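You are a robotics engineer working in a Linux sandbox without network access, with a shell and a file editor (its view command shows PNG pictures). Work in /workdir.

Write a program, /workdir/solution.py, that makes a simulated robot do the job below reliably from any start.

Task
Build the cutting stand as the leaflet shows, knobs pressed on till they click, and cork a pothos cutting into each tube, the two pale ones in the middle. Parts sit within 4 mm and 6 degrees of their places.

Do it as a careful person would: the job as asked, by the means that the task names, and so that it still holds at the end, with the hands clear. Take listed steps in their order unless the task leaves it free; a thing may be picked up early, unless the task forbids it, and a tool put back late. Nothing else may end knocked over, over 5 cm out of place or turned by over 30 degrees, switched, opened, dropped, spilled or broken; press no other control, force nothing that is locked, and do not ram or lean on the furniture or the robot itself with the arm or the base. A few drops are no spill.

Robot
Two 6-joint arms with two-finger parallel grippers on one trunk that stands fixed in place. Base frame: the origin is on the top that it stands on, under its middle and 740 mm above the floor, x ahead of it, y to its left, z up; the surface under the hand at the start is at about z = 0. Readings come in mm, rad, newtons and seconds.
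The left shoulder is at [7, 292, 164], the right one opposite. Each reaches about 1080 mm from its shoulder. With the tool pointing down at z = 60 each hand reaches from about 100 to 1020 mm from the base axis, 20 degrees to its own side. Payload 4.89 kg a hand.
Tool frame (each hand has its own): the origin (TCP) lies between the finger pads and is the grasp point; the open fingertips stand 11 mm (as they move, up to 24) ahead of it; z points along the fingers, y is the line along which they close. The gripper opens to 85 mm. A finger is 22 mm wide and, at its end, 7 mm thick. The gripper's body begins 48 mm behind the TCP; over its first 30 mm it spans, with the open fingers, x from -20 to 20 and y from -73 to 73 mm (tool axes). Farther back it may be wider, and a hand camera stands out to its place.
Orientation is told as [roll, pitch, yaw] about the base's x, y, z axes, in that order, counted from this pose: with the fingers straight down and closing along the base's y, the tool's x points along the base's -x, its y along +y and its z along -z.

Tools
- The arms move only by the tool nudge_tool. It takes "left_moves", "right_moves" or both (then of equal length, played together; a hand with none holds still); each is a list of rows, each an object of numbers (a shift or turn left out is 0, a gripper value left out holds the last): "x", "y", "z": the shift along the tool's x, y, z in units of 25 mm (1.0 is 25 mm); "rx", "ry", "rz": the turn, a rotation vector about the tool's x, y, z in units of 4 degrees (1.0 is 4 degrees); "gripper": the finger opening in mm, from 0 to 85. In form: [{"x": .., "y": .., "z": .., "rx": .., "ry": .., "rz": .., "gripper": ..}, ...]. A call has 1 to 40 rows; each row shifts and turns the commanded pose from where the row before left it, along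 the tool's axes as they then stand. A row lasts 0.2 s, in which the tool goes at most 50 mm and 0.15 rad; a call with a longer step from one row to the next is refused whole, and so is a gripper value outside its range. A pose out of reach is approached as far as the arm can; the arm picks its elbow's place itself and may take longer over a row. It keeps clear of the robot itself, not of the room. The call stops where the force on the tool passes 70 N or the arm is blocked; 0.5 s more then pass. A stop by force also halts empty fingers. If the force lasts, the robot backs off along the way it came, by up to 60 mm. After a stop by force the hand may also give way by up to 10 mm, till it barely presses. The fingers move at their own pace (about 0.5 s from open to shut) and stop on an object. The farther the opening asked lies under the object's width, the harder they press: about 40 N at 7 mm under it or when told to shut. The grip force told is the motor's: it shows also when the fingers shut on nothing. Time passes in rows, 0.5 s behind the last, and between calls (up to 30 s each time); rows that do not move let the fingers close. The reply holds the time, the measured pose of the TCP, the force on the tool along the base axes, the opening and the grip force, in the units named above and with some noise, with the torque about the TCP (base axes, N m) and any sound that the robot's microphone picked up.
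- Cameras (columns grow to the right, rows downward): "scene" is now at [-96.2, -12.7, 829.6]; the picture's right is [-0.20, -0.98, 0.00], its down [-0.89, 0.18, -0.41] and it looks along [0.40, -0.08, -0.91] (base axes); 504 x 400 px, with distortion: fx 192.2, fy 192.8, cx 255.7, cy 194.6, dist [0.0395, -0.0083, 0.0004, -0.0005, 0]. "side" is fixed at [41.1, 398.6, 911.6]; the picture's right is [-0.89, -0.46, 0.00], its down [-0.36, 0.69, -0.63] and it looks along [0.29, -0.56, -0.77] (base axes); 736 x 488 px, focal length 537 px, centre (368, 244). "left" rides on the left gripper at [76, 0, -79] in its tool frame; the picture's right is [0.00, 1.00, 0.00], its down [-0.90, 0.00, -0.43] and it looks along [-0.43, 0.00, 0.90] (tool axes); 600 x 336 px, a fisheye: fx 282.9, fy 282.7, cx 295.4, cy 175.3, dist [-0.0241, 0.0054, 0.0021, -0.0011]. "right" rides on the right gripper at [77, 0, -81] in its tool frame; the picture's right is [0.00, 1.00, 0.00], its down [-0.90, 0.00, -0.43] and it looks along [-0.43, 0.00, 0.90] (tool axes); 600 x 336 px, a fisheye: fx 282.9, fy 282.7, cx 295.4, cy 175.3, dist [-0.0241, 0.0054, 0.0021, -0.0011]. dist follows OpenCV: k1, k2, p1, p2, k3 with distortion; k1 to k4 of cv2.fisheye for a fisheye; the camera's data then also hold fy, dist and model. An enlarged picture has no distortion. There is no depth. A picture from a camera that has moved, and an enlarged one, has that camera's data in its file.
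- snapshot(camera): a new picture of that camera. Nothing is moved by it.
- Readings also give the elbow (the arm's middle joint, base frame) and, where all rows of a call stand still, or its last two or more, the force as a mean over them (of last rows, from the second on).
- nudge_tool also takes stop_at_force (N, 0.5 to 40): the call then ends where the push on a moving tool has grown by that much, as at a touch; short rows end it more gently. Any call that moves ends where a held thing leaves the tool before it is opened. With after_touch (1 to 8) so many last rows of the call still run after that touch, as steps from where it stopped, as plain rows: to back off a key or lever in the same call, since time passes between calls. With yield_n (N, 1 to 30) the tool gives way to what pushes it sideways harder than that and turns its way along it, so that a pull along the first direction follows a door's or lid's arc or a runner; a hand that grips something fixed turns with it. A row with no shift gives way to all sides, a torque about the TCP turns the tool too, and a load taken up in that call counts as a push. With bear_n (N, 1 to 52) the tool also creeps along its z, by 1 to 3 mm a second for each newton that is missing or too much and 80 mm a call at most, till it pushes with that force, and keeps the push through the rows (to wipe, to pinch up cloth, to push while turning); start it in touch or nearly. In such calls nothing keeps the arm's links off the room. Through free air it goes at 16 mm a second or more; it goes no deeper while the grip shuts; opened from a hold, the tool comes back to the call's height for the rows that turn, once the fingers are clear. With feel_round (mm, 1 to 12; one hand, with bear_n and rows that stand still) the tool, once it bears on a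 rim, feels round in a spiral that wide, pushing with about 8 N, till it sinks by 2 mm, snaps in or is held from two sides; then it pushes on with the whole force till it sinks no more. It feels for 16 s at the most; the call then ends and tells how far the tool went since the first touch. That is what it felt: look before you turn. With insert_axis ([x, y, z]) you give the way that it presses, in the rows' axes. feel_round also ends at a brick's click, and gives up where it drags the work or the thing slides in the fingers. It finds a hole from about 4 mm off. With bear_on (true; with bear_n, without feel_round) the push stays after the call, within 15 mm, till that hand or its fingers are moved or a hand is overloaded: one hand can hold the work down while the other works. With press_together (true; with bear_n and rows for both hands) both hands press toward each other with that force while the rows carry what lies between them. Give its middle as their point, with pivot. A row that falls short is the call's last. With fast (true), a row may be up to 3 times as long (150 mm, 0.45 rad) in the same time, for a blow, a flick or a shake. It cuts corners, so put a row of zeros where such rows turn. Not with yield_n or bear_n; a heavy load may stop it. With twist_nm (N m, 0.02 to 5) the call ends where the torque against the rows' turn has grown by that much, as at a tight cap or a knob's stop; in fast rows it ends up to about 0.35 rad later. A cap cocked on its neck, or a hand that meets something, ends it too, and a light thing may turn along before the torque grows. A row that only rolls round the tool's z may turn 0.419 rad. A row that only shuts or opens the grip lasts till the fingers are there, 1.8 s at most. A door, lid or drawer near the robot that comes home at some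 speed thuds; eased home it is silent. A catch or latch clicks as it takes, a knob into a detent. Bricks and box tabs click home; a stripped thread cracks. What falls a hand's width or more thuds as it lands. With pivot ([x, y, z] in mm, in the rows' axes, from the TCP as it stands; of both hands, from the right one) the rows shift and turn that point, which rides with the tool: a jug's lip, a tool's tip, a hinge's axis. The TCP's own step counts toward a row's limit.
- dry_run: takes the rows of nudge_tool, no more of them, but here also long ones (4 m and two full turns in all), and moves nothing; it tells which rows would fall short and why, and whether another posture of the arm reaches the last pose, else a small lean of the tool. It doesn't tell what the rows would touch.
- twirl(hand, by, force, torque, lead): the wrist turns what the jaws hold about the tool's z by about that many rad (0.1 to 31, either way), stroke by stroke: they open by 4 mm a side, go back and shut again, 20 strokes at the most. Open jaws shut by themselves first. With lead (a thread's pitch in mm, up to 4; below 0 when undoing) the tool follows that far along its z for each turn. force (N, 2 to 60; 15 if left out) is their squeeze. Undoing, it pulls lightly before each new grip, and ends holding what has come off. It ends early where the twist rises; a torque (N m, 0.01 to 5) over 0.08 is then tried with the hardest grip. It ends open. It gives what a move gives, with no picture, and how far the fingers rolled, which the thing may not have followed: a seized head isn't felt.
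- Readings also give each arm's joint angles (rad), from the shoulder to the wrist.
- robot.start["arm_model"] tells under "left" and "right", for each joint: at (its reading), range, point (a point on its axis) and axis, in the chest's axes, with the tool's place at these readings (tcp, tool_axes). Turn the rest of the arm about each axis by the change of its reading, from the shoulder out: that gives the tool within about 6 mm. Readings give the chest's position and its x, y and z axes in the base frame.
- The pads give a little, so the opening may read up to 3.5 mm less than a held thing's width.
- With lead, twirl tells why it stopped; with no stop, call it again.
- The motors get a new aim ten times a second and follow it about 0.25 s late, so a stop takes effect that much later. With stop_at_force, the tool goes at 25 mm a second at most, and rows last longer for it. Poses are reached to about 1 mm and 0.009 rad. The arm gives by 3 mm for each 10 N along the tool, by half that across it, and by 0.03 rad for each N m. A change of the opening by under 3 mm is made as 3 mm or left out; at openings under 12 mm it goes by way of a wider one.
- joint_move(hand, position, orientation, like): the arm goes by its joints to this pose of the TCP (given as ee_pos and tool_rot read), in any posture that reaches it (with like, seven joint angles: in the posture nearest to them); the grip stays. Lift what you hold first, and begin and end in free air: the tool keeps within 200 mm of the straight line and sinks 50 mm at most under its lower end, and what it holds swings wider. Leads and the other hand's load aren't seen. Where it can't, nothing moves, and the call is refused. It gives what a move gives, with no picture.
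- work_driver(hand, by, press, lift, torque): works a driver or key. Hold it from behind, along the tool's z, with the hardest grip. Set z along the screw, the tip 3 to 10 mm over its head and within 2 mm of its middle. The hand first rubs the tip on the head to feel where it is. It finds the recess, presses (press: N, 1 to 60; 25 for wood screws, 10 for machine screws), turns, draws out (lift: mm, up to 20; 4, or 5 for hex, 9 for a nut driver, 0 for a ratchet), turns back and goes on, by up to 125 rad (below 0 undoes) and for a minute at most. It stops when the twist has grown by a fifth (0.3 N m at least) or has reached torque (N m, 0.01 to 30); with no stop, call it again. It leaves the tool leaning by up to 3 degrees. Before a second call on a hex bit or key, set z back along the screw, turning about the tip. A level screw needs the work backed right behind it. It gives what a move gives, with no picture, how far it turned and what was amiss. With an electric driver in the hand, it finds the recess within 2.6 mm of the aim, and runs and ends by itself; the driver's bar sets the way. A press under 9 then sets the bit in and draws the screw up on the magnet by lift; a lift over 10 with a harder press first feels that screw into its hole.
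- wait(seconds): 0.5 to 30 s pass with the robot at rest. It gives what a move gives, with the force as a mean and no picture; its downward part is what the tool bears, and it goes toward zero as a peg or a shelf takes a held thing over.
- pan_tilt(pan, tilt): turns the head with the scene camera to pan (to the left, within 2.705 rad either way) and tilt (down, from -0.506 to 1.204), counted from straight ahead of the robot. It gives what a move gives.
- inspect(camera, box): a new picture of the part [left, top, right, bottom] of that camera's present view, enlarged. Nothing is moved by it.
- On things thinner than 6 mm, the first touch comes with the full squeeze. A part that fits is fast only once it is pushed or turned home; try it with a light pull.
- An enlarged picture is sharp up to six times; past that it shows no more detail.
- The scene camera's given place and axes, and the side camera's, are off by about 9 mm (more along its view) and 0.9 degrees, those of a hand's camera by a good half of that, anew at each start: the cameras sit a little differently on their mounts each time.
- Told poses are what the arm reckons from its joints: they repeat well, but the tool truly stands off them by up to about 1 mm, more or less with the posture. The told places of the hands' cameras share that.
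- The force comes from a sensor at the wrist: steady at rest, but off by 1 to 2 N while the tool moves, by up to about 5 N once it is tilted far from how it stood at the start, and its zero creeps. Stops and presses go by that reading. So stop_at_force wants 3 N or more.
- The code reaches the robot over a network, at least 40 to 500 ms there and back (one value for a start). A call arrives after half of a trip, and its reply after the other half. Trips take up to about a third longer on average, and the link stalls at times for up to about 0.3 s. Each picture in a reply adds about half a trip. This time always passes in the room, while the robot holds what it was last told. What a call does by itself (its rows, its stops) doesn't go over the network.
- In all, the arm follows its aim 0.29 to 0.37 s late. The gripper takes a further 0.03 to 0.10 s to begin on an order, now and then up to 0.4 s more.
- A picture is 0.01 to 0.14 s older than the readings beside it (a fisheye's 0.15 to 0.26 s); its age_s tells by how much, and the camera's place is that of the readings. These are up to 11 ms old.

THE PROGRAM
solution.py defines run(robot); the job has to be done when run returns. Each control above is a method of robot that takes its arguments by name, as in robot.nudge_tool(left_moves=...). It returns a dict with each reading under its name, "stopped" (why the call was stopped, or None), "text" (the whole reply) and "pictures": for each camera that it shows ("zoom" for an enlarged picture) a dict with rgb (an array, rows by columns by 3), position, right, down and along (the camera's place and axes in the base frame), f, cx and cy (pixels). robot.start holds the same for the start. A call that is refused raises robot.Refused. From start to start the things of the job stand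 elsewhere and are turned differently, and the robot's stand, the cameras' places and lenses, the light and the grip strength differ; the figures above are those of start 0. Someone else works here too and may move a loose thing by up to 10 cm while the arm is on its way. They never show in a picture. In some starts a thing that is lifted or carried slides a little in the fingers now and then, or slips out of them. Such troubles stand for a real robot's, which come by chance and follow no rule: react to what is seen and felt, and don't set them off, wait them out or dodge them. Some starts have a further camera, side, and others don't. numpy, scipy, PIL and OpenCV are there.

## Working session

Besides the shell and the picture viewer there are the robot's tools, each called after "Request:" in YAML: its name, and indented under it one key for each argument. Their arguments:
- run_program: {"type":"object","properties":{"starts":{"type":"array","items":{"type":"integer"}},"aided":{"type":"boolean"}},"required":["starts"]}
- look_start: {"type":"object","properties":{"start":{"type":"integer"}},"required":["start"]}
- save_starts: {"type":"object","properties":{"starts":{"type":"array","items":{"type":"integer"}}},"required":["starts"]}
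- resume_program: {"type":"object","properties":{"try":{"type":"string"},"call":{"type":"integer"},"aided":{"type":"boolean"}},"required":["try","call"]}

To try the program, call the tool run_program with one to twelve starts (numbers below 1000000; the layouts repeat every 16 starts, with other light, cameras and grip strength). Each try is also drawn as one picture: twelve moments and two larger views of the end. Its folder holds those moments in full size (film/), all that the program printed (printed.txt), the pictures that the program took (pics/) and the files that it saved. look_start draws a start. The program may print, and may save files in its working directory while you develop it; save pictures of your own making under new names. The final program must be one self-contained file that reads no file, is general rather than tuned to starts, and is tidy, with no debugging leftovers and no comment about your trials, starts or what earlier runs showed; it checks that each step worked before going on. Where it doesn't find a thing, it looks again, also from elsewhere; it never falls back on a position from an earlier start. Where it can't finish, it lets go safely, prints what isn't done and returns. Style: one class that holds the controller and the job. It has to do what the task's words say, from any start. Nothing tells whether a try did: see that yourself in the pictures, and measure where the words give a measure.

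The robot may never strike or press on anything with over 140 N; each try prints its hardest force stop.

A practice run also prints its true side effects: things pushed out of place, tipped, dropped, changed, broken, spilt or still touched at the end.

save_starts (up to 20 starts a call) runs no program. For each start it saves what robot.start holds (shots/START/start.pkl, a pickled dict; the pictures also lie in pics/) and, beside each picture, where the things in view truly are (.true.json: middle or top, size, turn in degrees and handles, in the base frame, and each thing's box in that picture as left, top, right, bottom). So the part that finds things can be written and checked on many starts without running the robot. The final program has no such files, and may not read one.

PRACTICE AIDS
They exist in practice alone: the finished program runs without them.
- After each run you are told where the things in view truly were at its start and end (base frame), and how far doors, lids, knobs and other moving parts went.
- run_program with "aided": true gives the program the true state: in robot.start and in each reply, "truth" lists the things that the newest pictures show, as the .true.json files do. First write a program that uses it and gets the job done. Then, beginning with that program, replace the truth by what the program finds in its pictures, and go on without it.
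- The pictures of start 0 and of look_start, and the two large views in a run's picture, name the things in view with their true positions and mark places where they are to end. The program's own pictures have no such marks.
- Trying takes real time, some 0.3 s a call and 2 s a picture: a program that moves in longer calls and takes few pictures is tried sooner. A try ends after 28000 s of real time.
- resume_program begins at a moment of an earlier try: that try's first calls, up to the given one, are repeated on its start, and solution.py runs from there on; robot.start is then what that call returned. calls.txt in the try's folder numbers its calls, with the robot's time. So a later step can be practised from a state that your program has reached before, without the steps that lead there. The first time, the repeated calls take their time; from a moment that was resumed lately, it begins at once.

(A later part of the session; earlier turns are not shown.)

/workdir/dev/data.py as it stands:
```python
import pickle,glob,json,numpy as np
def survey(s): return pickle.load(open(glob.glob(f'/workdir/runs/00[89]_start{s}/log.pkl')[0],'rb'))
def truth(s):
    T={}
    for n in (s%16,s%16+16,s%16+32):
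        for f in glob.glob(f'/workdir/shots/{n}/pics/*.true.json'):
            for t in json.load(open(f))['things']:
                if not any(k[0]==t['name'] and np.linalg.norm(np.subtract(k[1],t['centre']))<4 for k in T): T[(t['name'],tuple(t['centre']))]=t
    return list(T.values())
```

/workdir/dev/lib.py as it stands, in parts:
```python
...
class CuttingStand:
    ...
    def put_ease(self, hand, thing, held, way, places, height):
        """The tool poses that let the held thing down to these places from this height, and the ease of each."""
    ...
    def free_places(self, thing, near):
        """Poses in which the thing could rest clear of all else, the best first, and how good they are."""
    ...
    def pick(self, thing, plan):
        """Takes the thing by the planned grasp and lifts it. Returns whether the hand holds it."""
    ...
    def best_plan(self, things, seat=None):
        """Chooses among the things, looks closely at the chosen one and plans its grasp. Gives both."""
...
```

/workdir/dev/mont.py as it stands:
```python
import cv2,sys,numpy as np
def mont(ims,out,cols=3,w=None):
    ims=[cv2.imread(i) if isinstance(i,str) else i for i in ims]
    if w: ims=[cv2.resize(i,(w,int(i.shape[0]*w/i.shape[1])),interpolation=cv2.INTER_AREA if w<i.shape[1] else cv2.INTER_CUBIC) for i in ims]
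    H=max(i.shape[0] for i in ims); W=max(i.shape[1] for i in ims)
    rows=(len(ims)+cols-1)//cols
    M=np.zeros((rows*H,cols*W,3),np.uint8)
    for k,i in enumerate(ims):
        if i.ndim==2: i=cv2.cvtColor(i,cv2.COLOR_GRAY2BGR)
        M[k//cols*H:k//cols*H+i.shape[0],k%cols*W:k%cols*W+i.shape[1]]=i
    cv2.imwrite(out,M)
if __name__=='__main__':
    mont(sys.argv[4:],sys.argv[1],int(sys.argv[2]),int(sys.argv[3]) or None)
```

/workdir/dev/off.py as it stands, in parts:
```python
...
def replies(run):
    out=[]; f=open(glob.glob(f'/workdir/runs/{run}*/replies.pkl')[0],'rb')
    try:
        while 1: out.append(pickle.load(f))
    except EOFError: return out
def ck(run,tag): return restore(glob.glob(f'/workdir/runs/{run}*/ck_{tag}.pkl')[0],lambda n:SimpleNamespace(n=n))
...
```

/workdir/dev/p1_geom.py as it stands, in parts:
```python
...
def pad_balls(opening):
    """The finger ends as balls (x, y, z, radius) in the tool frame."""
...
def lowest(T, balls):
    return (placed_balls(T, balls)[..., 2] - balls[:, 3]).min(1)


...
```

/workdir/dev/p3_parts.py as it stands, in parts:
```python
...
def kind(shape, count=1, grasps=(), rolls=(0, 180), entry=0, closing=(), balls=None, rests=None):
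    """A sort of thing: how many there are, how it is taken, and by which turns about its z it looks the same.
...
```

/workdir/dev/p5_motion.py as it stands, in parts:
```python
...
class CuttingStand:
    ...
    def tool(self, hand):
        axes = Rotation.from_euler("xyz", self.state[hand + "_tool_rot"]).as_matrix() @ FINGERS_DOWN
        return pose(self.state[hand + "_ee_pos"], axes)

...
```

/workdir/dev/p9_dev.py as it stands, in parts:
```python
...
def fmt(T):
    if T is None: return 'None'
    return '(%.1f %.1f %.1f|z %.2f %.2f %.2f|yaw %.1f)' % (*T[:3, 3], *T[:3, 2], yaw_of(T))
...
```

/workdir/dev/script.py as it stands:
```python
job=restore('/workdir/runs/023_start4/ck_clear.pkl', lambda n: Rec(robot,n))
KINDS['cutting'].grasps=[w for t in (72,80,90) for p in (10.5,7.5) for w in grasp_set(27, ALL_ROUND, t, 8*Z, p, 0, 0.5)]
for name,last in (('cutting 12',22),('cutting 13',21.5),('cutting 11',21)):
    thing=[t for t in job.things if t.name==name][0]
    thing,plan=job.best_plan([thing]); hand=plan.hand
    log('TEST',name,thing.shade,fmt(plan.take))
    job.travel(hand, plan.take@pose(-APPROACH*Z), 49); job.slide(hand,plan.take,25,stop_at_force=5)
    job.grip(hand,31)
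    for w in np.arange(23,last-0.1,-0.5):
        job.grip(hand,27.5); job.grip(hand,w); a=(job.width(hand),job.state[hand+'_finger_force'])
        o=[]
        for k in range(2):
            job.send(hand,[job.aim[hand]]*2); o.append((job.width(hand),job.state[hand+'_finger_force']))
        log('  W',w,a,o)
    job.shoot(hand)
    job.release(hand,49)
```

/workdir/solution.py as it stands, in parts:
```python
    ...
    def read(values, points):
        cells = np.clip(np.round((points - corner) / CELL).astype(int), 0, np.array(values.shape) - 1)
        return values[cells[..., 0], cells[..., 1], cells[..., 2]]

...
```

```bash
cd /workdir && cat dev/p7_job.py
```

```text
    # ------------------------------------------------------------ planning

    def ease(self, hand, poses, way, without):
        """How well the open hand comes to each pose along its fingers, up to 2; far below zero if it doesn't."""
        pads, body = np.vstack([pad_balls(way.opening), pad_balls(way.width)]), hand_balls(way.opening)
        blocks, top = self.obstacles_for(hand, [*without, "top"]), self.blocks["top"]
        alive, room = np.flatnonzero(gap(placed_balls(poses, pads), pads[:, 3], top) > 1), np.full(len(poses), -9.0)
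        tips = rest = np.full(len(alive), 1e3)
        for back in (0, 22, APPROACH):
            T = poses[alive] @ pose(-back * Z)
            tips = np.minimum(tips, gap(placed_balls(T, pads), pads[:, 3], blocks))
            rest = np.minimum(rest, self.room_at(hand, T, body, blocks + top))
            free = (tips > 0.5) & (rest > 1.5)
            alive, tips, rest = alive[free], tips[free], rest[free]
        stretch = 1 - ramp(joints_for(self.arms[hand], poses[alive])[0][:, 2], 0.3, 0.9)
        room[alive] = np.minimum(tips, 6) / 6 + np.minimum(rest, 24) / 24 - stretch
        for side, failed in self.failures:
            room -= (side == hand) * np.exp(-np.linalg.norm((poses - failed)[:, :3] * (3, 3, 3, 0.05), axis=(1, 2)))
        return room

    def put_ease(self, hand, thing, held, way, places, height):
        """The tool poses that let the held thing down to these places from this height, and the ease of each."""
        puts = places @ np.linalg.inv(held)
        without = [thing.name] + [tube.name for tube in self.all_of("tube") if tube.on is self.plinth
                                  and np.linalg.norm(tube.T[:2, 3] - places[0, :2, 3]) < 5]
        room = self.ease(hand, puts, way, without)
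        free = np.flatnonzero(room > -5)
        over = self.room_at(hand, shifted(puts[free], height * Z), hand_balls(way.width), self.obstacles_for(hand, without))
        room[free[over < 3]] = -9
        return puts, room

    def best_takes(self, thing, ways, hands, without):
        """For each hand and each way of taking the thing, the best tool pose, if there is one."""
        options = []
        for hand, way in itertools.product(hands, ways):
            takes = thing.T @ way.poses
            scores = self.ease(hand, takes, way, without) - way.cost - 0.3 * (1 + takes[:, 2, 2])
            if thing.sort == "cutting":
                balls = np.vstack([pad_balls(way.opening), hand_balls(way.opening)])
                scores += np.minimum(gap(placed_balls(takes, balls), balls[:, 3], self.blocks[thing.name][-1:]), 0) / 20
            take = takes[scores.argmax()]
            options.append(SimpleNamespace(hand=hand, way=way, score=scores.max(), take=take, held=np.linalg.inv(take) @ thing.T))
        return [option for option in options if option.score > -4]

    def brushing(self, thing, option, shifts):
        """How much the thing would brush its neighbours if it were moved by these shifts; endless if the hand would."""
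        blocks, balls = self.obstacles_for(option.hand, [thing.name, "top"]), thing.kind.balls
        hand_itself = np.vstack([pad_balls(option.way.width), hand_balls(option.way.width)])
        path = np.vstack([np.linspace(a, b, 7) for a, b in zip([0 * X, *shifts], shifts)])
        if self.room_at(option.hand, shifted(np.tile(option.take, (len(path), 1, 1)), path), hand_itself, blocks).min() < 0:
            return np.inf
        at = (carry(thing.T, balls[:, :3]) + path[:, None]).reshape(-1, 1, 3)
        depth = np.maximum(balls[:, 3] - gap(at, np.zeros(1), blocks).reshape(len(path), -1), 0)
        return 0.0 if thing.on else np.maximum(depth - depth[0], 0).max(0).sum() / 15

    def way_out(self, thing, option):
        """Shifts that lift the thing from among its neighbours or out of its hole, and what they cost."""
        if thing.on:
            ways = [[(60 if thing.on is self.rack else thing.kind.entry + 18) * thing.T[:3, 2]]]
        else:
            slides = [far * aside + 3 * Z for far in (25, 55, 95) for aside in level_ways(thing.T, 45)]
            ways = [[60 * Z]] + [[slide, slide + 60 * Z] for slide in slides]
        best = (None, 9.0)
        for shifts in ways:
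            if best[1] > 0.2:
                cost = self.brushing(thing, option, shifts) + (len(shifts) - 1) * np.linalg.norm(shifts[0]) / 150
                best = min(best, (shifts, cost), key=lambda way: way[1])
        return best

    def plan(self, thing, seat=None, hands=HANDS):
        """The best grasp by which a hand takes the thing and, if a seat is given, sets it there; None if there is none."""
        options = self.best_takes(thing, thing.kind.grasps, hands, [thing.name])
        for option in options * (seat is not None):
            places, height = self.plinth.T @ seat @ thing.kind.rolls, thing.kind.entry + HOVER
            option.score += self.put_ease(option.hand, thing, option.held, option.way, places, height)[1].max()
        options = sorted((option for option in options if option.score > -4), key=lambda option: -option.score)[:6]
        for option in options:
            option.lift, cost = self.way_out(thing, option)
            option.score -= cost
        return max((option for option in options if option.lift), key=lambda option: option.score, default=None)

    def free_places(self, thing, near):
        """Poses in which the thing could rest clear of all else, the best first, and how good they are."""
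        spots = ground(((120, 620), (-470, 330)))[::10, ::10].reshape(-1, 3)
        places = np.stack([flat_pose(*spot, yaw) @ thing.kind.rests[0] for spot in spots for yaw in range(0, 360, 45)])
        blocks = self.obstacles([thing.name, "top"]) + [block(self.plinth.T, (200, 60, 100))]
        blocks += [rod(arm.base * (1, 1, 0), arm.base, 170) for arm in self.arms.values()]
        balls = thing.kind.balls[::len(thing.kind.balls) // 12 + 1]
        room = gap(placed_balls(places, balls), balls[:, 3], blocks)
        room = np.minimum(room, 50) + 0.5 * np.minimum(gap(places[:, None, :3, 3], np.zeros(1), blocks), 100) - 1e3 * (room < 8)
        merit = room / 40 - np.linalg.norm(places[:, :3, 3] - near, axis=1) / 500
        order = np.argsort(-merit)[:min(60, np.sum(merit > -5))]
        return places[order], merit[order]

    # ------------------------------------------------------------ taking and setting down

    def in_place(self, thing, view):
        """Whether a last view from just before the grasp still shows the thing where it was."""
        if thing.sort == "cutting":
            body = carry(thing.T, np.outer(np.arange(-80, 15, 3), Z))
            colour = np.maximum(*(tint_at([view], name, body)[0] for name in ("cork", "stem")))
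            share = np.mean(colour[sighted(view, body)[1]].tolist() + [1])
        else:
            subject = thing.on if thing.sort == "tube" else thing
            share = abs(fit(subject.kind.shape, subject.T, [view], ON_TOP, (3, 2), firmness=30.0)[1]) if subject else 1
        log('  in place', round(share, 2))
        return share > 0.3

    def reach_for(self, thing, plan):
        """Brings the open fingers round the thing. Returns whether they got there without meeting anything."""
        hand, self.examined = plan.hand, None
        log('  reach', thing.name, hand, 'w', plan.way.width, plan.way.opening, 'tilt', round(angle_between(plan.held[:3, 2], -Z)), fmt(plan.take), 'score', round(plan.score, 2), np.round(plan.lift[0]))
        thing.tries += 1
        self.failures.append((hand, plan.take))
        if not self.travel(hand, plan.take @ pose(-APPROACH * Z), plan.way.opening):
            log('  no way to the grasp')
            return False
        if not self.in_place(thing, self.shoot(hand, [thing.name, *([thing.on.name] if thing.on else [])])):
            return False
        if self.slide(hand, plan.take, 25, stop_at_force=5 if thing.sort == "cutting" else 10):
            self.release(hand, plan.way.opening)
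            return False
        return True

    def pick(self, thing, plan):
        """Takes the thing by the planned grasp and lifts it. Returns whether the hand holds it."""
        hand, way = plan.hand, plan.way
        if not self.reach_for(thing, plan):
            return False
        for under in thing.kind.closing:
            if not self.holds(hand):
                self.grip(hand, way.width - under)
            if self.holds(hand) and thing.sort == "cutting":
                self.settle(hand)
        if not self.holds(hand) or abs(self.width(hand) - way.width + 1) > (9 if thing.sort == "cutting" else 4):
            log('  grasp failed')
            self.release(hand, way.opening)
            if thing.sort == "tube" and thing.tries > 1:
                self.forget(thing, thing.T[:3, 3])
            return False
        self.failures.pop()
        off = twist_between(plan.held, np.linalg.inv(self.tool(hand)) @ thing.T)
        self.note_hold(hand, thing, twisted(plan.held, off * (1, 0, 1, 0, 1, 0)))
        self.note(thing, None)
        self.shoot(hand); log('  HOLD0', thing.name, self.robot.n, np.round(thing.held[:3].ravel(), 4).tolist())
        for shift in plan.lift:
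            self.slide(hand, shifted(plan.take, shift), 70)
            if not self.still_held(hand, thing):
                return False
        return True

    def rake(self, thing):
        """Drags a cutting that can't be taken into the open, with the fingers astride its stem."""
        column = np.array([(0, 0, 0, 22), (0, 0, 45, 36), (0, 0, 100, 55), (0, 0, 170, 60)], float)
        slides = [far * aside for far in (25, 50, 85) for aside in level_ways(thing.T, 30) if aside @ thing.T[:3, 2] > -0.6]
        ends = carry(thing.T, 8 * Z) + np.array(slides)[:, None] + column[:, :3]
        blocks = self.obstacles([thing.name, "top"]) + [b for hand in HANDS for b in self.arm_blocks(hand, self.rest[hand])]
        gains = np.minimum(gap(ends, column[:, 3], blocks), 25) / 8 - np.linalg.norm(slides, axis=1) / 100
        options = sorted(self.best_takes(thing, ASTRIDE_STEM, HANDS, []), key=lambda option: -option.score)[:4]
        for option in options:
            merits = gains - [0.5 * self.brushing(thing, option, [slide]) for slide in slides]
            option.lift, option.score = [slides[merits.argmax()]], option.score + merits.max()
        plan = max(options, key=lambda option: option.score, default=None)
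        log('RAKE', thing.name, plan and round(plan.score, 2))
        if plan and plan.score > -np.inf and self.reach_for(thing, plan):
            self.slide(plan.hand, shifted(plan.take, plan.lift[0]), 25, stop_at_force=6)
            self.note(thing, shifted(thing.T, (self.tool(plan.hand) - plan.take)[:3, 3] * (1, 1, 0)))
            self.release(plan.hand, plan.way.opening)

    def note_hold(self, hand, thing, held):
        thing.held = held
        self.load[hand] = np.column_stack([carry(held, thing.kind.balls[:, :3]), thing.kind.balls[:, 3]])

    def still_held(self, hand, thing):
        """Whether the thing is still in the fingers; if not, it is given up as lost below them."""
        if len(self.load[hand]) and not self.holds(hand):
            self.settle(hand)
        if len(self.load[hand]) and not self.holds(hand):
            self.forget(thing, self.tool(hand)[:3, 3] * (1, 1, 0))
            self.load[hand] = np.zeros((0, 4))
        return len(self.load[hand]) > 0

    def bring(self, hand, thing, goal):
        """Carries the held thing till the tool is at the goal. Returns whether it got there, still holding it."""
        arrived = self.travel(hand, goal)
        if not arrived: log('  not brought', self.state['stopped'], np.round(apart(goal, self.tool(hand))))
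        return self.still_held(hand, thing) and arrived

    def release(self, hand, opening):
        """Opens the fingers and draws them back."""
        self.grip(hand, opening)
        self.load[hand] = np.zeros((0, 4))
        self.slide(hand, self.aim[hand] @ pose(-APPROACH * Z), 80)

    def see_hold(self, hand, thing, own):
        """Lets the other hand look at the held thing from the side, and notes how it sits in the fingers.

        Returns by how much that moves its lower end.
        """
        rest, tool, before = self.rest[hand], self.tool(hand), thing.held
        self.rest[hand], thing.T = self.joints(hand), tool @ before
        views = self.look_at(other(hand), thing, 3, [own])
        middle, fits = carry(tool, 14 * Z), []
        for degrees in (0, -12, 12, -24, 24, -38, 38):
            T = pose(middle, turn(tool[:3, 1], degrees)) @ pose(-middle) @ thing.T
            if thing.sort == "cutting":
                fits.append(fit_cutting(T, views, (14, 8, 5, 3, 2), firmness=1.0))
            else:
                fits.append(fit(thing.kind.shape, T, views, FREE, (10, 6, 3, 2), firmness=2.0))
        T, share = max(fits, key=lambda found: found[1] - apart(found[0], thing.T)[1] / 300)
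        log('  see hold', len(views), round(share, 2), np.round(twist_between(before, np.linalg.inv(tool) @ T) * (1, 1, 1, 57, 57, 57), 1), [(round(s, 2), round(apart(F, thing.T)[1])) for F, s in fits])
        self.rest[hand], thing.T = rest, None
        if len(views) > 1 and share > 0.4:
            self.note_hold(hand, thing, np.linalg.inv(tool) @ T)
        end = thing.kind.balls[:, 2].min() * Z
        return np.linalg.norm(carry(thing.held, end) - carry(before, end))

    def set_down(self, hand, thing, way):
        """Lays the held thing on a free part of the top. Returns whether it lies there."""
        places, merit = self.free_places(thing, self.tool(hand)[:3, 3] * (0.5, 0.3, 0) + 150 * X)
        places, merit = (places[:, None] @ thing.kind.rolls).reshape(-1, 4, 4), np.repeat(merit, len(thing.kind.rolls))
        merit -= 2 * (places @ np.linalg.inv(thing.held))[:, 2, 2]
        places, merit = places[np.argsort(-merit)[:400]], -np.sort(-merit)[:400]
        puts, room = self.put_ease(hand, thing, thing.held, way, places, 45)
        merit += room - 0.05 * np.abs(joints_for(self.arms[hand], puts)[0] - self.joints(hand)).sum(1)
        for best in np.argsort(-merit)[:min(5, np.sum(room > -5))]:
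            if self.bring(hand, thing, shifted(puts[best], 45 * Z)):
                self.slide(hand, shifted(puts[best], -2 * Z), 25, stop_at_force=4)
                self.note(thing, places[best])
                self.release(hand, way.opening)
                log('  set down', thing.name, fmt(thing.T))
                return True
            if not len(self.load[hand]):
                break
        return False

    # ------------------------------------------------------------ fitting

    def track_stand(self, hand, view):
        """Corrects the stand's place by the view. Returns whether the view agrees with it."""
        guide = next((rail for rail in self.all_of("rail") if rail.on is self.plinth), self.plinth)
        veil(view, self.screens([guide.name]) + ball_blocks(self.tool(hand), self.load[hand], 4))
        T, share = fit(guide.kind.shape, guide.T, [view], ON_TOP, (4, 2, 2), firmness=100.0)
        log('  track', guide.name, round(share, 2), np.round(twist_between(guide.T, T)[[0, 1, 5]] * (1, 1, 57.3), 2))
        if share > 0.5:
            self.note(self.plinth, T @ np.linalg.inv(guide.T) @ self.plinth.T)
        return not 0 <= share < 0.3

    def hover(self, hand, thing, way, seat):
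        """Brings the held thing over its seat. Gives the pose that it is to have on the plinth, or None."""
        height, places = thing.kind.entry + HOVER, seat @ thing.kind.rolls
        puts, room = self.put_ease(hand, thing, thing.held, way, self.plinth.T @ places, height)
        turning = np.abs(joints_for(self.arms[hand], shifted(puts, height * Z))[0] - self.joints(hand)).sum(1)
        if not np.any(room > -5): log('  no put')
        for best in np.argsort(0.2 * np.sqrt(turning) - room)[:min(3, np.sum(room > -5))]:
            if len(self.load[hand]) and self.bring(hand, thing, shifted(puts[best], height * Z)):
                return places[best]
        return None

    def let_down(self, hand, thing, put):
        """Lowers the held thing till the tool is at put, feeling round on a rim that it meets. Returns whether it is home."""
        soft = thing.sort == "cutting"
        self.park(other(hand))
        self.slide(hand, shifted(put, (thing.kind.entry + 4) * Z), 40, stop_at_force=8)
        for _ in range(3):
            down = self.aim[hand][2, 3] - put[2, 3] + (1.5 if soft else 7)
            met = self.slide(hand, shifted(self.aim[hand], -down * Z), 10 if down < 40 else 25, stop_at_force=4 if soft else 8)
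            short = self.tool(hand)[2, 3] - put[2, 3]
            log('  left to go', round(short, 1))
            if short < (7 if soft or thing.sort == "knob" else 3.5):
                return bool(met) or soft
            if soft or not self.holds(hand):
                break
            self.send(hand, [self.aim[hand]] * 2, bear_n=10, feel_round=5, insert_axis=(-self.aim[hand][2, :3]).tolist())
            if self.tool(hand)[2, 3] - put[2, 3] > short - 2:
                break
        return False

    def insert(self, hand, thing, way, seat):
        """Sets the held thing into its seat on the plinth and lets go. Returns whether it went home."""
        hold_known, stand_known, misses = thing.sort != "cutting", False, 0
        for _ in range(7):
            place = self.hover(hand, thing, way, seat) if misses < 3 else None
            if place is None:
                return False
            view = self.shoot(hand)
            log('  HOLD', thing.name, self.robot.n, np.round(thing.held[:3].ravel(), 4).tolist())
            if not self.track_stand(hand, view) and not stand_known:
                self.follow(other(hand), self.plinth)
                stand_known = True
                continue
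            if not hold_known and self.see_hold(hand, thing, view) > 6:
                continue
            put = self.plinth.T @ place @ np.linalg.inv(thing.held)
            home = self.let_down(hand, thing, put)
            if not self.still_held(hand, thing):
                return False
            if home:
                self.note(thing, self.plinth.T @ place, self.plinth)
                self.release(hand, way.opening)
                return True
            self.slide(hand, shifted(self.aim[hand], (put[2, 3] + thing.kind.entry + HOVER - self.aim[hand][2, 3]) * Z), 40)
            if not self.still_held(hand, thing):
                return False
            self.failures.append((hand, put))
            self.follow(other(hand), self.plinth)
            hold_known, misses = thing.sort == "tube", misses + 1
        return False

    def press(self, hand, point, force):
        """Presses down on the point with the fingertips. Returns how much higher it was met; None if out of reach."""
        opening, tips = 13, pose((0, 0, -fingertip(13)))
        poses = np.stack([pose(point, turn(Z, yaw) @ FINGERS_DOWN) @ tips for yaw in ALL_ROUND])
        room = self.room_at(hand, shifted(poses, 3 * Z), hand_balls(opening), self.obstacles_for(hand))
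        best = np.argmax(np.minimum(room, 20) - np.abs(joints_for(self.arms[hand], poses)[0] - self.joints(hand)).sum(1))
        if room[best] < 3 or not self.travel(hand, shifted(poses[best], 30 * Z), opening):
            return None
        self.slide(hand, shifted(poses[best], -6 * Z), 25, stop_at_force=4)
        met = self.tool(hand)[2, 3] - poses[best][2, 3]
        log('  touch', round(met, 1))
        if force and -4 < met < 12:
            self.slide(hand, shifted(poses[best], -22 * Z), 10, stop_at_force=force)
            self.slide(hand, shifted(poses[best], 6 * Z), 25)
            self.slide(hand, shifted(poses[best], -6 * Z), 15, stop_at_force=4)
            met = self.tool(hand)[2, 3] - poses[best][2, 3]
            log('  pressed', round(met, 1))
        self.slide(hand, shifted(poses[best], 40 * Z), 80)
        return met

    def looks_seated(self, thing, views):
        if thing.sort == "cutting":
            T, share = fit_corked(thing.T, views)
        else:
            T, share = fit(thing.kind.shape, thing.T, views, FREE, (5, 3, 2), firmness=5.0)
        log('  seated', thing.name, len(views), round(share, 2), np.round(twist_between(thing.T, T) * (1, 1, 1, 57, 57, 57), 1))
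        return share > (0.5 if len(views) < 2 else 0.3) and apart(T, thing.T)[0] < 3.5

    def seated(self, hand, thing):
        """Whether the thing sits in its seat: a knob is pressed and felt, a tube is felt, the rest are looked at."""
        if thing.sort in ("knob", "tube"):
            top = carry(thing.T, thing.kind.shape.solids[0][-1] * Z)
            met = self.press(hand, top, 40 if thing.sort == "knob" else 0)
            return met is None or abs(met) < 2.5
        views = [self.shoot(hand, [thing.name])]
        return self.looks_seated(thing, views) or self.looks_seated(thing, self.look_at(hand, thing, 3, views))

    # ------------------------------------------------------------ the job

    def best_plan(self, things, seat=None):
        """Chooses among the things, looks closely at the chosen one and plans its grasp. Gives both."""
        plans = [(thing, self.plan(thing, seat)) for thing in things]
        thing, plan = max(plans, key=lambda pair: (pair[1].score if pair[1] else -9) - 0.3 * pair[0].tries)
        if thing is self.examined:
            return thing, plan
        hand = plan.hand if plan else nearer_hand(thing.T[:3, 3])
        if not self.examine(hand, thing):
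            return None, None
        plan = self.plan(thing, seat, [hand])
        return thing, plan if plan and plan.score > 1 + (seat is not None) else self.plan(thing, seat)

    def cuttings_near(self, blocks, distance):
        """The loose cuttings that lie over these blocks or within this distance of them."""
        balls = KINDS["cutting"].balls
        return [cutting for cutting in self.unfitted("cutting") if not cutting.on and gap(
            carry(cutting.T, balls[:, :3]) - np.outer((0, 20, 40), Z)[:, None], balls[:, 3], blocks).min() < distance]

    def move_aside(self, things):
        """Lays one of the things on a free part of the top; a cutting that can't be taken is raked into the open."""
        thing, plan = self.best_plan(things)
        log('ASIDE', thing and thing.name, bool(plan))
        if plan and (plan.score > -1 or thing.sort != "cutting" or thing.tries > 1):
            if self.pick(thing, plan):
                self.set_down(plan.hand, thing, plan.way)
        elif thing and thing.sort == "cutting":
            thing.tries += 1
            self.rake(thing)

    def make_way(self, thing):
        """Helps a thing that can't go straight to its seat: it is laid aside, or a cutting that hinders it."""
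        near = [cutting for cutting in self.cuttings_near(self.blocks[thing.name], 70) if cutting is not thing]
        if thing.sort != "cutting":
            near = near or self.cuttings_near(self.blocks[self.plinth.name], 90)
        self.move_aside([cutting for cutting in near if cutting.tries < 4] + [thing] * (thing.sort == "cutting") or [thing])

    def hands_free(self):
        return not any(len(load) for load in self.load.values())

    def fitted(self, sort, seat):
        """The thing of this sort that is known to sit in this seat, or None."""
        return next((thing for thing in self.all_of(sort) if thing.on is self.plinth
                     and np.linalg.norm((thing.T - self.plinth.T @ seat)[:3, 3]) < 10), None)

    def install(self, sort, seat, shade):
        """Does one step of the leaflet. Returns whether it is done."""
        for _ in range(10):
            if not self.hands_free() or not self.search(sort, lambda: self.fitted(sort, seat) or self.unfitted(sort, shade)):
                break
            if self.fitted(sort, seat):
                return True
            things = self.unfitted(sort, shade)
            thing, plan = self.best_plan(things[:1] if sort == "tube" else things, seat)
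            if thing and not (plan and (plan.score > 0.5 or thing.tries or sort != "cutting")):
                self.make_way(thing)
            elif thing and self.pick(thing, plan):
                if not self.insert(plan.hand, thing, plan.way, seat):
                    if not self.hands_free():
                        self.set_down(plan.hand, thing, plan.way)
                elif not self.seated(plan.hand, thing):
                    self.forget(thing, thing.T[:3, 3])
        return self.fitted(sort, seat) is not None

    def take_stock(self):
        """Finds all the parts."""
        self.survey()
        for thing in self.all_of("knob", "cutting"):
            if not thing.sure and not thing.on:
                self.examine(nearer_hand(thing.T[:3, 3]), thing)
        self.search("cutting", lambda: len(self.all_of("cutting")) == 4, 8)
        self.blocks["unseen"] = []

    def clear_parts(self):
        """Takes the cuttings off the parts that they lie on."""
        for _ in range(10):
            parts = [b for thing in self.all_of("plinth", "rail", "upright", "knob") for b in self.blocks[thing.name]]
            lying = self.cuttings_near(parts, 5)
            if not lying and len(self.all_of("upright", "knob")) < 4:
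                lying = [cutting for cutting in self.unfitted("cutting") if cutting.T[2, 3] > 24 and not cutting.on]
            lying = [cutting for cutting in lying if cutting.tries < 4]
            if lying and self.hands_free():
                self.move_aside(lying)
```

```bash
cd /workdir && cat dev/p9_dev.py dev/script_full.py dev/off.py dev/ed.py dev/lg.sh dev/build.sh dev/fake.py dev/pics.py dev/hist.py
```

```text
# ---------------------------------------------------------------- DEV ONLY
import pickle, sys, time, os, json, traceback
LOG = None
def log(*a):
    LOG.write(' '.join(map(str, a)) + '\n'); LOG.flush()
def fmt(T):
    if T is None: return 'None'
    return '(%.1f %.1f %.1f|z %.2f %.2f %.2f|yaw %.1f)' % (*T[:3, 3], *T[:3, 2], yaw_of(T))
class Rec:
    def __init__(s, robot, n0):
        s.r, s.n, s.start, s.Refused, s.out = robot, n0, robot.start, robot.Refused, open('replies.pkl', 'wb')
    def __getattr__(s, name):
        def call(**k):
            rep = getattr(s.r, name)(**k); s.n += 1
            pickle.dump((s.n, name, k, rep), s.out); s.out.flush()
            if name == 'nudge_tool':
                h = 'left' if 'left_moves' in k else 'right'
                o = {a: b for a, b in k.items() if 'moves' not in a}
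                if o or rep['stopped'] or 'sound' in rep['text'] or 'click' in rep['text'] or 'gripper' in k[h + '_moves'][0] and len(k[h + '_moves']) == 1:
                    extra = [l for l in rep['text'].split('\n') if not l.startswith(('left_', 'right_', 'time_s', 'chest', 'head pan')) and 'joints allow' not in l]
                    log(f'   #{s.n}', h[0], len(k[h + '_moves']), o, rep[h + '_ee_pos'], 'F', rep[h + '_wrist_force'], 'w', rep[h + '_grip_width'], rep[h + '_finger_force'], ' / '.join(extra).replace("the force on the tool changed by as much as was asked; the commanded pose now lies on the row's line, as far along as the tool got", 'FORCE')[:330])
            return rep
        return call
def save_views(views, tag):
    pickle.dump([SimpleNamespace(**{**v.__dict__, 'rgb': v.rgb.astype('f2'), 'maps': {}}) for v in views], open(f'views_{tag}.pkl', 'wb'))
def load_views(path):
    V = pickle.load(open(path, 'rb'))
    for v in V: v.rgb = v.rgb.astype('f4')
    return V
def listing(job):
    for t in job.things:
        if t.sort != 'tube': log('  *', t.name, t.shade or '', fmt(t.T), t.on.name if t.on else '')
def checkpoint(job, tag):
    pickle.dump((job.robot.n, {k: (next(v) if k == 'numbers' else v) for k, v in job.__dict__.items() if k != 'robot'}), open(f'ck_{tag}.pkl', 'wb'))
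    log('CHECKPOINT', tag, 'call', job.robot.n, 't', job.state['time_s'])
def restore(path, robot):
    n, d = pickle.load(open(path, 'rb'))
    job = CuttingStand.__new__(CuttingStand); job.__dict__.update(d); job.robot = robot(n)
    job.numbers = itertools.count(job.numbers)
    for t in job.things: t.kind = KINDS[t.sort]
    return job
def run(robot):
    global LOG
    LOG = open('log.txt', 'w'); t0 = time.time()
    env = dict(globals()); env['robot'] = robot
    try:
        exec(compile(open('/workdir/dev/script.py').read(), 'script', 'exec'), env)
    except Exception:
        log(traceback.format_exc()); print(traceback.format_exc()[-900:])
    log('real', round(time.time() - t0))
job=CuttingStand(Rec(robot,0))
job.take_stock(); listing(job); checkpoint(job,'stock')
job.clear_parts(); checkpoint(job,'clear')
for k,(sort,seat,shade) in enumerate(STEPS):
    log('STEP',k,sort,shade)
    ok=job.install(sort,seat,shade)
    log('DONE' if ok else 'FAILED',k,sort)
    if not ok:
        print('failed',k,sort)
        if sort!='cutting': break
    checkpoint(job,f's{k}')
for h in HANDS: job.park(h)
# offline preamble: loads the built program
import sys; sys.path.insert(0,'/workdir/dev')
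exec(compile(open('/workdir/solution.py').read(),'/workdir/solution.py','exec'))
from mont import mont
from data import *
LOG=sys.stdout
def show(view,gamma=0.7): return (255*(np.clip(view.rgb[...,::-1],0,255)/255.)**gamma*(0.6+0.4*view.seen[...,None])).astype('u1').copy()
def dots(im,uv,col,sc=1):
    for u in np.round((uv+0.5)*sc-0.5).astype(int):
        if 0<=u[0]<im.shape[1] and 0<=u[1]<im.shape[0]: im[u[1],u[0]]=col
def replies(run):
    out=[]; f=open(glob.glob(f'/workdir/runs/{run}*/replies.pkl')[0],'rb')
    try:
        while 1: out.append(pickle.load(f))
    except EOFError: return out
def ck(run,tag): return restore(glob.glob(f'/workdir/runs/{run}*/ck_{tag}.pkl')[0],lambda n:SimpleNamespace(n=n))
def reshoot(job,R,n,without=()):
    i=[k for k,e in enumerate(R) if e[0]==n][0]; _,name,k,rep=R[i]
    j=max(q for q in range(i) if R[q][1]=='nudge_tool'); job.state=R[j][3]; job.aim={h:job.tool(h) for h in HANDS}
    job.robot=SimpleNamespace(inspect=lambda **kw:rep,n=n); return job.shoot(k['camera'],without)
def shots(R,a,b): return [n for n,name,k,r in R if name=='inspect' and a<=n<=b]
def tr(R,n,word): return [(t['centre'],t['yaw'],t['tilt']) for e in R if e[0]==n for t in e[3].get('truth',[]) if word in t['name']]
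def draw(im,v,shape,T,col=(0,255,0)):
    dots(im,project(v,outline(shape,T,v,3)[0])[0],col); return im
def pic(R,n,size=450):
    r=[e for e in R if e[0]==n][0][3]; im=r['pictures']['zoom']['rgb'][...,::-1].copy()
    im=(255*(im/255.)**0.7).astype('u1'); cv2.putText(im,str(n),(10,30),0,1,(0,0,255),2); return cv2.resize(im,(size,size),interpolation=cv2.INTER_AREA)
def grid(ims,cols=4,out='/workdir/v/a.png'):
    ims=list(ims)
    while len(ims)%cols: ims.append(ims[0]*0)
    cv2.imwrite(out,np.vstack([np.hstack(ims[i:i+cols]) for i in range(0,len(ims),cols)]))
def sub(f,*pairs):
    f='/workdir/dev/'+f; s=open(f).read()
    for a,b in pairs:
        assert a in s,(f,a)
        s=s.replace(a,b)
    open(f,'w').write(s)
def between(f,a,b,new):
    f='/workdir/dev/'+f; s=open(f).read(); i=s.index(a); j=s.index(b,i) if b else len(s)
    open(f,'w').write(s[:i]+new+s[j:])
#!/bin/bash
# short log of a run: lg.sh NNN [from-pattern]
f=$(ls /workdir/runs/$1*/log.txt)
if [ -n "$2" ]; then sed -n "/$2/,\$p" $f; else cat $f; fi | grep -v -e HOLD -e CHECKPOINT -e '^DONE' | grep -v -E '^   #[0-9]+ . [0-9]+ \{[^}]*\} \[[^]]*\] F \[[^]]*\] w [0-9.]+ [0-9.]+ *$' | sed -e 's/stopped in row/row/; s/the commanded pose is now the measured one//' | cut -c1-${W:-210}
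#!/bin/bash
cd /workdir/dev; cat p[1-7]_*.py > lib.py
if [ "$1" = final ]; then cat lib.py p8_run.py > ../solution.py; else cat lib.py p9_dev.py > ../solution.py; fi
python3 -c "compile(open('/workdir/solution.py').read(),'s','exec')"
import pickle,numpy as np,copy
from scipy.spatial.transform import Rotation as Rot
R0=np.diag([-1.,1,-1])
class Fake:
    class Refused(Exception): pass
    def __init__(s,n):
        s.start=pickle.load(open(f'/workdir/shots/{n}/start.pkl','rb')); s.st=dict(s.start)
    def nudge_tool(s,left_moves=None,right_moves=None,**k):
        s.st=dict(s.st)
        for h,m in (('left',left_moves),('right',right_moves)):
            if not m: continue
            p=np.array(s.st[h+'_ee_pos']); R=Rot.from_euler('xyz',s.st[h+'_tool_rot']).as_matrix()@R0
            for r in m:
                d=25*np.array([r.get(a,0) for a in 'xyz']); w=np.radians(4)*np.array([r.get('r'+a,0) for a in 'xyz'])
                assert np.linalg.norm(d)<=50 and np.linalg.norm(w)<=0.15,(d,w)
                p=p+R@d; R=R@Rot.from_rotvec(w).as_matrix(); s.st['time_s']+=0.2
                if 'gripper' in r: s.st[h+'_grip_width']=r['gripper']
            s.st[h+'_ee_pos']=list(p); s.st[h+'_tool_rot']=list(Rot.from_matrix(R@R0).as_euler('xyz'))
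        s.st['time_s']+=0.5
        return s.st
    def inspect(s,**k): return {'pictures':{'zoom':None}}
exec(open('/workdir/dev/off.py').read())
R=replies(sys.argv[1]); s=[]
for a in sys.argv[2:]:
    lo,hi=(a.split('-')*2)[:2] if '-' in a else (a,a); s+=shots(R,int(lo),int(hi))
print(s); s=s[:12]
grid([pic(R,n,400 if len(s)>6 else 500) for n in s],4 if len(s)>6 else 3)
# usage: hist.py RUN word  -> changes of true poses of things whose name has the word
import sys,glob,pickle,numpy as np
f=open(glob.glob(f'/workdir/runs/{sys.argv[1]}*/replies.pkl')[0],'rb'); seen=[]
lo=int(sys.argv[3]) if len(sys.argv)>3 else 0; hi=int(sys.argv[4]) if len(sys.argv)>4 else 1e9
try:
    while 1:
        n,name,k,r=pickle.load(f)
        for t in r.get('truth',[]):
            if sys.argv[2] in t['name']:
                v=np.array([*t['centre'],t['tilt']])
                if not any(a==t['name'] and np.abs(b-v).max()<2.5 for a,b in seen):
                    seen.append((t['name'],v))
                    if lo<=n<=hi: print(n,t['name'],[int(x) for x in t['centre']],'yaw',int(t['yaw']),'tilt',t['tilt'])
except EOFError: pass
```

```bash
cd /workdir && cat > dev/lint.py <<'EOF'
# crude check for undefined global names, unused functions/constants and unknown self.attributes
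import ast,sys,builtins,symtable,re
src=open(sys.argv[1] if len(sys.argv)>1 else '/workdir/solution.py').read()
tab=symtable.symtable(src,'s','exec'); G={s.get_name() for s in tab.get_symbols() if s.is_assigned() or s.is_imported() or s.is_namespace()}
def walk(t):
    for s in t.get_symbols():
        if s.is_global() and s.is_referenced() and s.get_name() not in G and not hasattr(builtins,s.get_name()): print('undefined',t.get_name(),s.get_name())
        if t.get_type()=='function' and s.is_local() and not s.is_referenced() and not s.is_parameter() and s.get_name()!='_' and not any(s.get_name() in [q.get_name() for q in c.get_symbols()] for c in t.get_children()): print('unused local',t.get_name(),s.get_name())
    for c in t.get_children(): walk(c)
walk(tab)
tree=ast.parse(src)
for c in [n for n in tree.body if isinstance(n,ast.ClassDef) and n.name=='CuttingStand']:
    defs={f.name for f in c.body if isinstance(f,ast.FunctionDef)}
    st={n.attr for n in ast.walk(c) if isinstance(n,ast.Attribute) and isinstance(n.value,ast.Name) and n.value.id=='self' and isinstance(n.ctx,ast.Store)}
    ld={n.attr for n in ast.walk(c) if isinstance(n,ast.Attribute) and isinstance(n.value,ast.Name) and n.value.id=='self' and isinstance(n.ctx,ast.Load)}
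    print('unknown attrs',ld-defs-st); print('unused methods/attrs',(defs|st)-ld-{'__init__'})
print('unused globals',[g for g in G if len(re.findall(r'\b'+g+r'\b',src))<2])
print('long lines',sum(len(l)>130 for l in src.split('\n')),'lines',src.count('\n'))
EOF
cd dev && ./build.sh && python3 lint.py && cp script_full.py script.py
```

```text
unused local pad_balls tip
unused local pad_balls half
unused local pad_balls s
unused local hand_balls knuckle
unused local hand_balls outer
unused local lathe a
unused local oblong s
unused local calibrate reach
unused local grasp_set G
unused local filling radius
unused local matches wider
unused local travel marks
unused local viewpoints slants
unused local look across
unused local press tips
unused local cuttings_near balls
unknown attrs set()
unused methods/attrs {'install', 'clear_parts', 'force', 'take_stock'}
unused globals ['listing', 'checkpoint', 'Rec', 'restore', 'run', 'STEPS', 'sys', 'load_views', 'json', 'os']
long lines 9 lines 1884
```

Request:
run_program:
  starts: [4]
  aided: true

```text
start 4: the program ran to its end; ended at 196 s after 77 calls; force stops 0; side effects: cs cutting1 is still touched; picture: runs/026_start4/film.png
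truly, at the start (base frame, mm): stand plinth middle [346.0, 52.0, 14.0], turned -94.0 degrees; wooden upright middle [457.0, 191.0, 9.0], turned 96.0 degrees; wooden upright middle [471.0, -41.0, 9.0], turned -92.0 degrees; tube rail middle [229.0, 9.0, 8.0], turned -89.0 degrees; glass tube middle [266.0, 348.0, 79.0], turned 88.0 degrees; glass tube middle [322.0, 347.0, 79.0], turned 88.0 degrees; glass tube middle [378.0, 345.0, 79.0], turned 88.0 degrees; glass tube middle [434.0, 343.0, 79.0], turned 88.0 degrees; dark pothos cutting middle [153.0, -123.0, 14.0], turned -133.0 degrees; pale pothos cutting middle [114.0, 23.0, 33.0], turned 48.0 degrees; pale pothos cutting middle [626.0, -215.0, 12.0], turned -6.0 degrees; dark pothos cutting middle [357.0, -277.0, 21.0], turned -151.0 degrees; brass knob middle [91.0, 25.0, 12.0], turned 49.0 degrees; brass knob middle [88.0, 195.0, 12.0], turned 147.0 degrees; cutting holder middle [353.0, -242.0, 51.0], turned -90.0 degrees; tube holder middle [350.0, 346.0, 21.0], turned -92.0 degrees
truly, at the end (base frame, mm): stand plinth middle [346.0, 52.0, 14.0], turned -94.0 degrees; wooden upright middle [457.0, 191.0, 9.0], turned 96.0 degrees; wooden upright middle [471.0, -41.0, 9.0], turned -92.0 degrees; tube rail middle [229.0, 9.0, 8.0], turned -89.0 degrees; glass tube middle [266.0, 348.0, 79.0], turned 88.0 degrees; glass tube middle [322.0, 347.0, 79.0], turned 88.0 degrees; glass tube middle [378.0, 345.0, 79.0], turned 88.0 degrees; glass tube middle [434.0, 343.0, 79.0], turned 88.0 degrees; dark pothos cutting middle [153.0, -123.0, 14.0], turned -133.0 degrees; pale pothos cutting middle [127.0, 44.0, 96.0], turned 48.0 degrees; pale pothos cutting middle [626.0, -215.0, 12.0], turned -6.0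 degrees; dark pothos cutting middle [357.0, -277.0, 21.0], turned -151.0 degrees; brass knob middle [91.0, 25.0, 12.0], turned 49.0 degrees; brass knob middle [88.0, 195.0, 12.0], turned 147.0 degrees; cutting holder middle [353.0, -242.0, 51.0], turned -90.0 degrees; tube holder middle [350.0, 346.0, 21.0], turned -92.0 degrees
Traceback (most recent call last):
  File "solution.py", line 1881, in run
    exec(compile(open('/workdir/dev/script.py').read(), 'script', 'exec'), env)
    ~~~~^^^^^^^^^^^^^^^^^^^^^^^^^^^^^^^^^^^^^^^^^^^^^^^^^^^^^^^^^^^^^^^^^^^^^^^
  File "script", line 3, in <module>
  File "solution.py", line 1827, in clear_parts
    lying = self.cuttings_near(parts, 5)
  File "solution.py", line 1767, in cuttings_near
    carry(cutting.T, balls[:, :3]) - np.outer((0, 20, 40), Z)[:, None], balls[:, 3], blocks).min() < distance]
    ~~~~~^^^^^^^^^^^^^^^^^^^^^^^^^
  File "solution.py", line 46, in carry
    return np.asarray(points, float) @ T[:3, :3].T + T[:3, 3]
                                       ~^^^^^^^^
TypeError: 'NoneType' object is not subscriptable
```

```bash
cd /workdir && W=400 dev/lg.sh 026
```

```text
  discover upright [(0.88, '(474.2 5.4 9.0|z -0.05 -1.00 0.00|yaw -92.6)'), (0.87, '(462.5 144.2 9.0|z -0.10 1.00 0.00|yaw 95.7)')]
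  discover knob [(0.73, '(87.8 194.8 0.0|z 0.00 0.00 1.00|yaw 0.0)'), (0.21, '(89.7 13.6 12.0|z 0.32 0.95 0.00|yaw 71.5)')]
    corked 0.07 0.63 0.0
    corked 0.05 0.6 0.1
    corked 0.05 0.67 0.1
    corked 0.05 0.59 0.13
  discover cutting [(0.93, '(621.1 -215.6 12.9|z 0.12 0.99 0.10|yaw -7.1)'), (0.9, '(156.7 -127.8 13.7|z -0.64 0.76 0.08|yaw 39.2)'), (0.87, '(111.6 18.7 36.6|z -0.82 0.50 -0.26|yaw 45.3)'), (0.73, '(358.8 -282.0 21.1|z -0.45 0.88 0.13|yaw 26.8)')]
  examine knob 10 (88.2 195.7 0.0|z 0.00 0.00 1.00|yaw -0.0) 0.83 [1. 0.]
  examine cutting 14 (358.9 -282.1 20.8|z -0.45 0.88 0.13|yaw -62.7) 0.83 [0.3 0.1]
  discover knob []
  * holder 0  (353.8 -243.5 0.0|z 0.00 0.00 1.00|yaw 0.0) 
  * rack 1  (351.1 346.1 0.0|z 0.00 0.00 1.00|yaw 178.1) 
  * plinth 6  (346.7 51.5 0.0|z 0.00 0.00 1.00|yaw 86.6) 
  * rail 7  (229.5 8.0 0.0|z 0.00 0.00 1.00|yaw 90.7) 
  * upright 8  (474.2 5.4 9.0|z -0.05 -1.00 0.00|yaw -92.6) 
  * upright 9  (462.5 144.2 9.0|z -0.10 1.00 0.00|yaw 95.7) 
  * knob 10  (88.2 195.7 0.0|z 0.00 0.00 1.00|yaw -0.0) 
  * cutting 11 pale (621.1 -215.6 12.9|z 0.12 0.99 0.10|yaw -97.2) 
  * cutting 12 dark (156.7 -127.8 13.7|z -0.64 0.76 0.08|yaw -49.8) 
  * cutting 13 pale (111.6 18.7 36.6|z -0.82 0.50 -0.26|yaw 148.5) 
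  * cutting 14 dark (358.9 -282.1 20.8|z -0.45 0.88 0.13|yaw -62.7) 
  examine cutting 13 (110.9 19.3 36.4|z -0.83 0.50 -0.25|yaw 148.5) 0.84 [0.9 0.4]
  discover knob [(0.31, '(82.6 20.0 12.0|z 0.83 0.56 0.00|yaw 34.3)')]
ASIDE cutting 13 True
  reach cutting 13 right w 27 49 tilt 135 (110.1 19.8 45.9|z -0.43 0.26 -0.86|yaw -31.2) score 0.23 [13. 21.  3.]
  in place 0.9
Traceback (most recent call last):
  File "solution.py", line 1881, in run
    exec(compile(open('/workdir/dev/script.py').read(), 'script', 'exec'), env)
    ~~~~^^^^^^^^^^^^^^^^^^^^^^^^^^^^^^^^^^^^^^^^^^^^^^^^^^^^^^^^^^^^^^^^^^^^^^^
  File "script", line 3, in <module>
  File "solution.py", line 1827, in clear_parts
    lying = self.cuttings_near(parts, 5)
  File "solution.py", line 1767, in cuttings_near
    carry(cutting.T, balls[:, :3]) - np.outer((0, 20, 40), Z)[:, None], balls[:, 3], blocks).min() < distance]
    ~~~~~^^^^^^^^^^^^^^^^^^^^^^^^^
  File "solution.py", line 46, in carry
    return np.asarray(points, float) @ T[:3, :3].T + T[:3, 3]
                                       ~^^^^^^^^
TypeError: 'NoneType' object is not subscriptable

real 198
```

```bash
cd /workdir && cat >> dev/off.py <<'EOF'
class End(Exception): pass
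class Replay:
    """feeds recorded replies after call n; raises End after call `until`"""
    class Refused(Exception): pass
    def __init__(s,R,n,until=1e9): s.R={e[0]:e for e in R}; s.n=n; s.until=until
    def __getattr__(s,name):
        def call(**k):
            if s.n+1>s.until or s.n+1 not in s.R: raise End(name,k)
            s.n+=1; e=s.R[s.n]
            if e[1]!=name or set(e[2])!=set(k): raise End('differs',s.n,name,e[1])
            return e[3]
        return call
def replay(run,tag,until=1e9):
    R=replies(run); job=ck(run,tag); job.robot=Replay(R,job.robot.n,until); return job,R
EOF
cat > /tmp/a.py <<'EOF'
exec(open('/workdir/dev/off.py').read())
job,R=replay('026','stock')
th=[t for t in job.things if t.name=='cutting 13']
thing,plan=job.best_plan(th); print(job.pick(thing,plan))
self,hand,way=job,plan.hand,plan.way
print(np.round(thing.held,2), way.width,way.opening)
places, merit = self.free_places(thing, self.tool(hand)[:3, 3] * (0.5, 0.3, 0) + 150 * X)
print(len(places),merit[:5],[fmt(p) for p in places[:8]])
places, merit = (places[:, None] @ thing.kind.rolls).reshape(-1, 4, 4), np.repeat(merit, len(thing.kind.rolls))
merit -= 2 * (places @ np.linalg.inv(thing.held))[:, 2, 2]
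places, merit = places[np.argsort(-merit)[:400]], -np.sort(-merit)[:400]
puts, room = self.put_ease(hand, thing, thing.held, way, places, 45)
pads = np.vstack([pad_balls(way.opening), pad_balls(way.width)])
print(np.sort(lowest(puts,pads))[::-40], np.sum(room>-5))
EOF
python3 /tmp/a.py 2>&1 | cut -c1-400
```

```text
  examine cutting 13 (110.9 19.3 36.4|z -0.83 0.50 -0.25|yaw 148.5) 0.84 [0.9 0.4]
  discover knob [(0.31, '(82.6 20.0 12.0|z 0.83 0.56 0.00|yaw 34.3)')]
  reach cutting 13 right w 27 49 tilt 135 (110.1 19.8 45.9|z -0.43 0.26 -0.86|yaw -31.2) score 0.23 [13. 21.  3.]
  in place 0.9
  HOLD0 cutting 13 75 [-0.7068, 0.0, -0.7074, 6.3539, -0.0, -1.0, 0.0, -0.0, -0.7074, 0.0, 0.7068, 8.5367]
True
[[-0.71  0.   -0.71  6.35]
 [-0.   -1.    0.   -0.  ]
 [-0.71  0.    0.71  8.54]
 [ 0.    0.    0.    1.  ]] 27 49
60 [1.6360692  1.62180388 1.60374087 1.57730589 1.57730589] ['(300.0 -410.0 17.0|z -0.00 -0.99 0.12|yaw -90.0)', '(330.0 -410.0 17.0|z 0.70 -0.70 0.12|yaw -45.0)', '(360.0 -410.0 17.0|z 0.70 -0.70 0.12|yaw -45.0)', '(300.0 -440.0 17.0|z 0.00 0.99 0.12|yaw 90.0)', '(300.0 -440.0 17.0|z -0.00 -0.99 0.12|yaw -90.0)', '(120.0 130.0 17.0|z -0.70 -0.70 0.12|yaw -135.0)', '(330.0 -440.0 17.0|z -0.00 -0.9
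[  4.4028158    4.4028158   -1.45690346  -1.45690346  -1.45690346
  -7.65825233  -7.65825233  -7.65825233 -12.213381   -12.213381  ] 0
```

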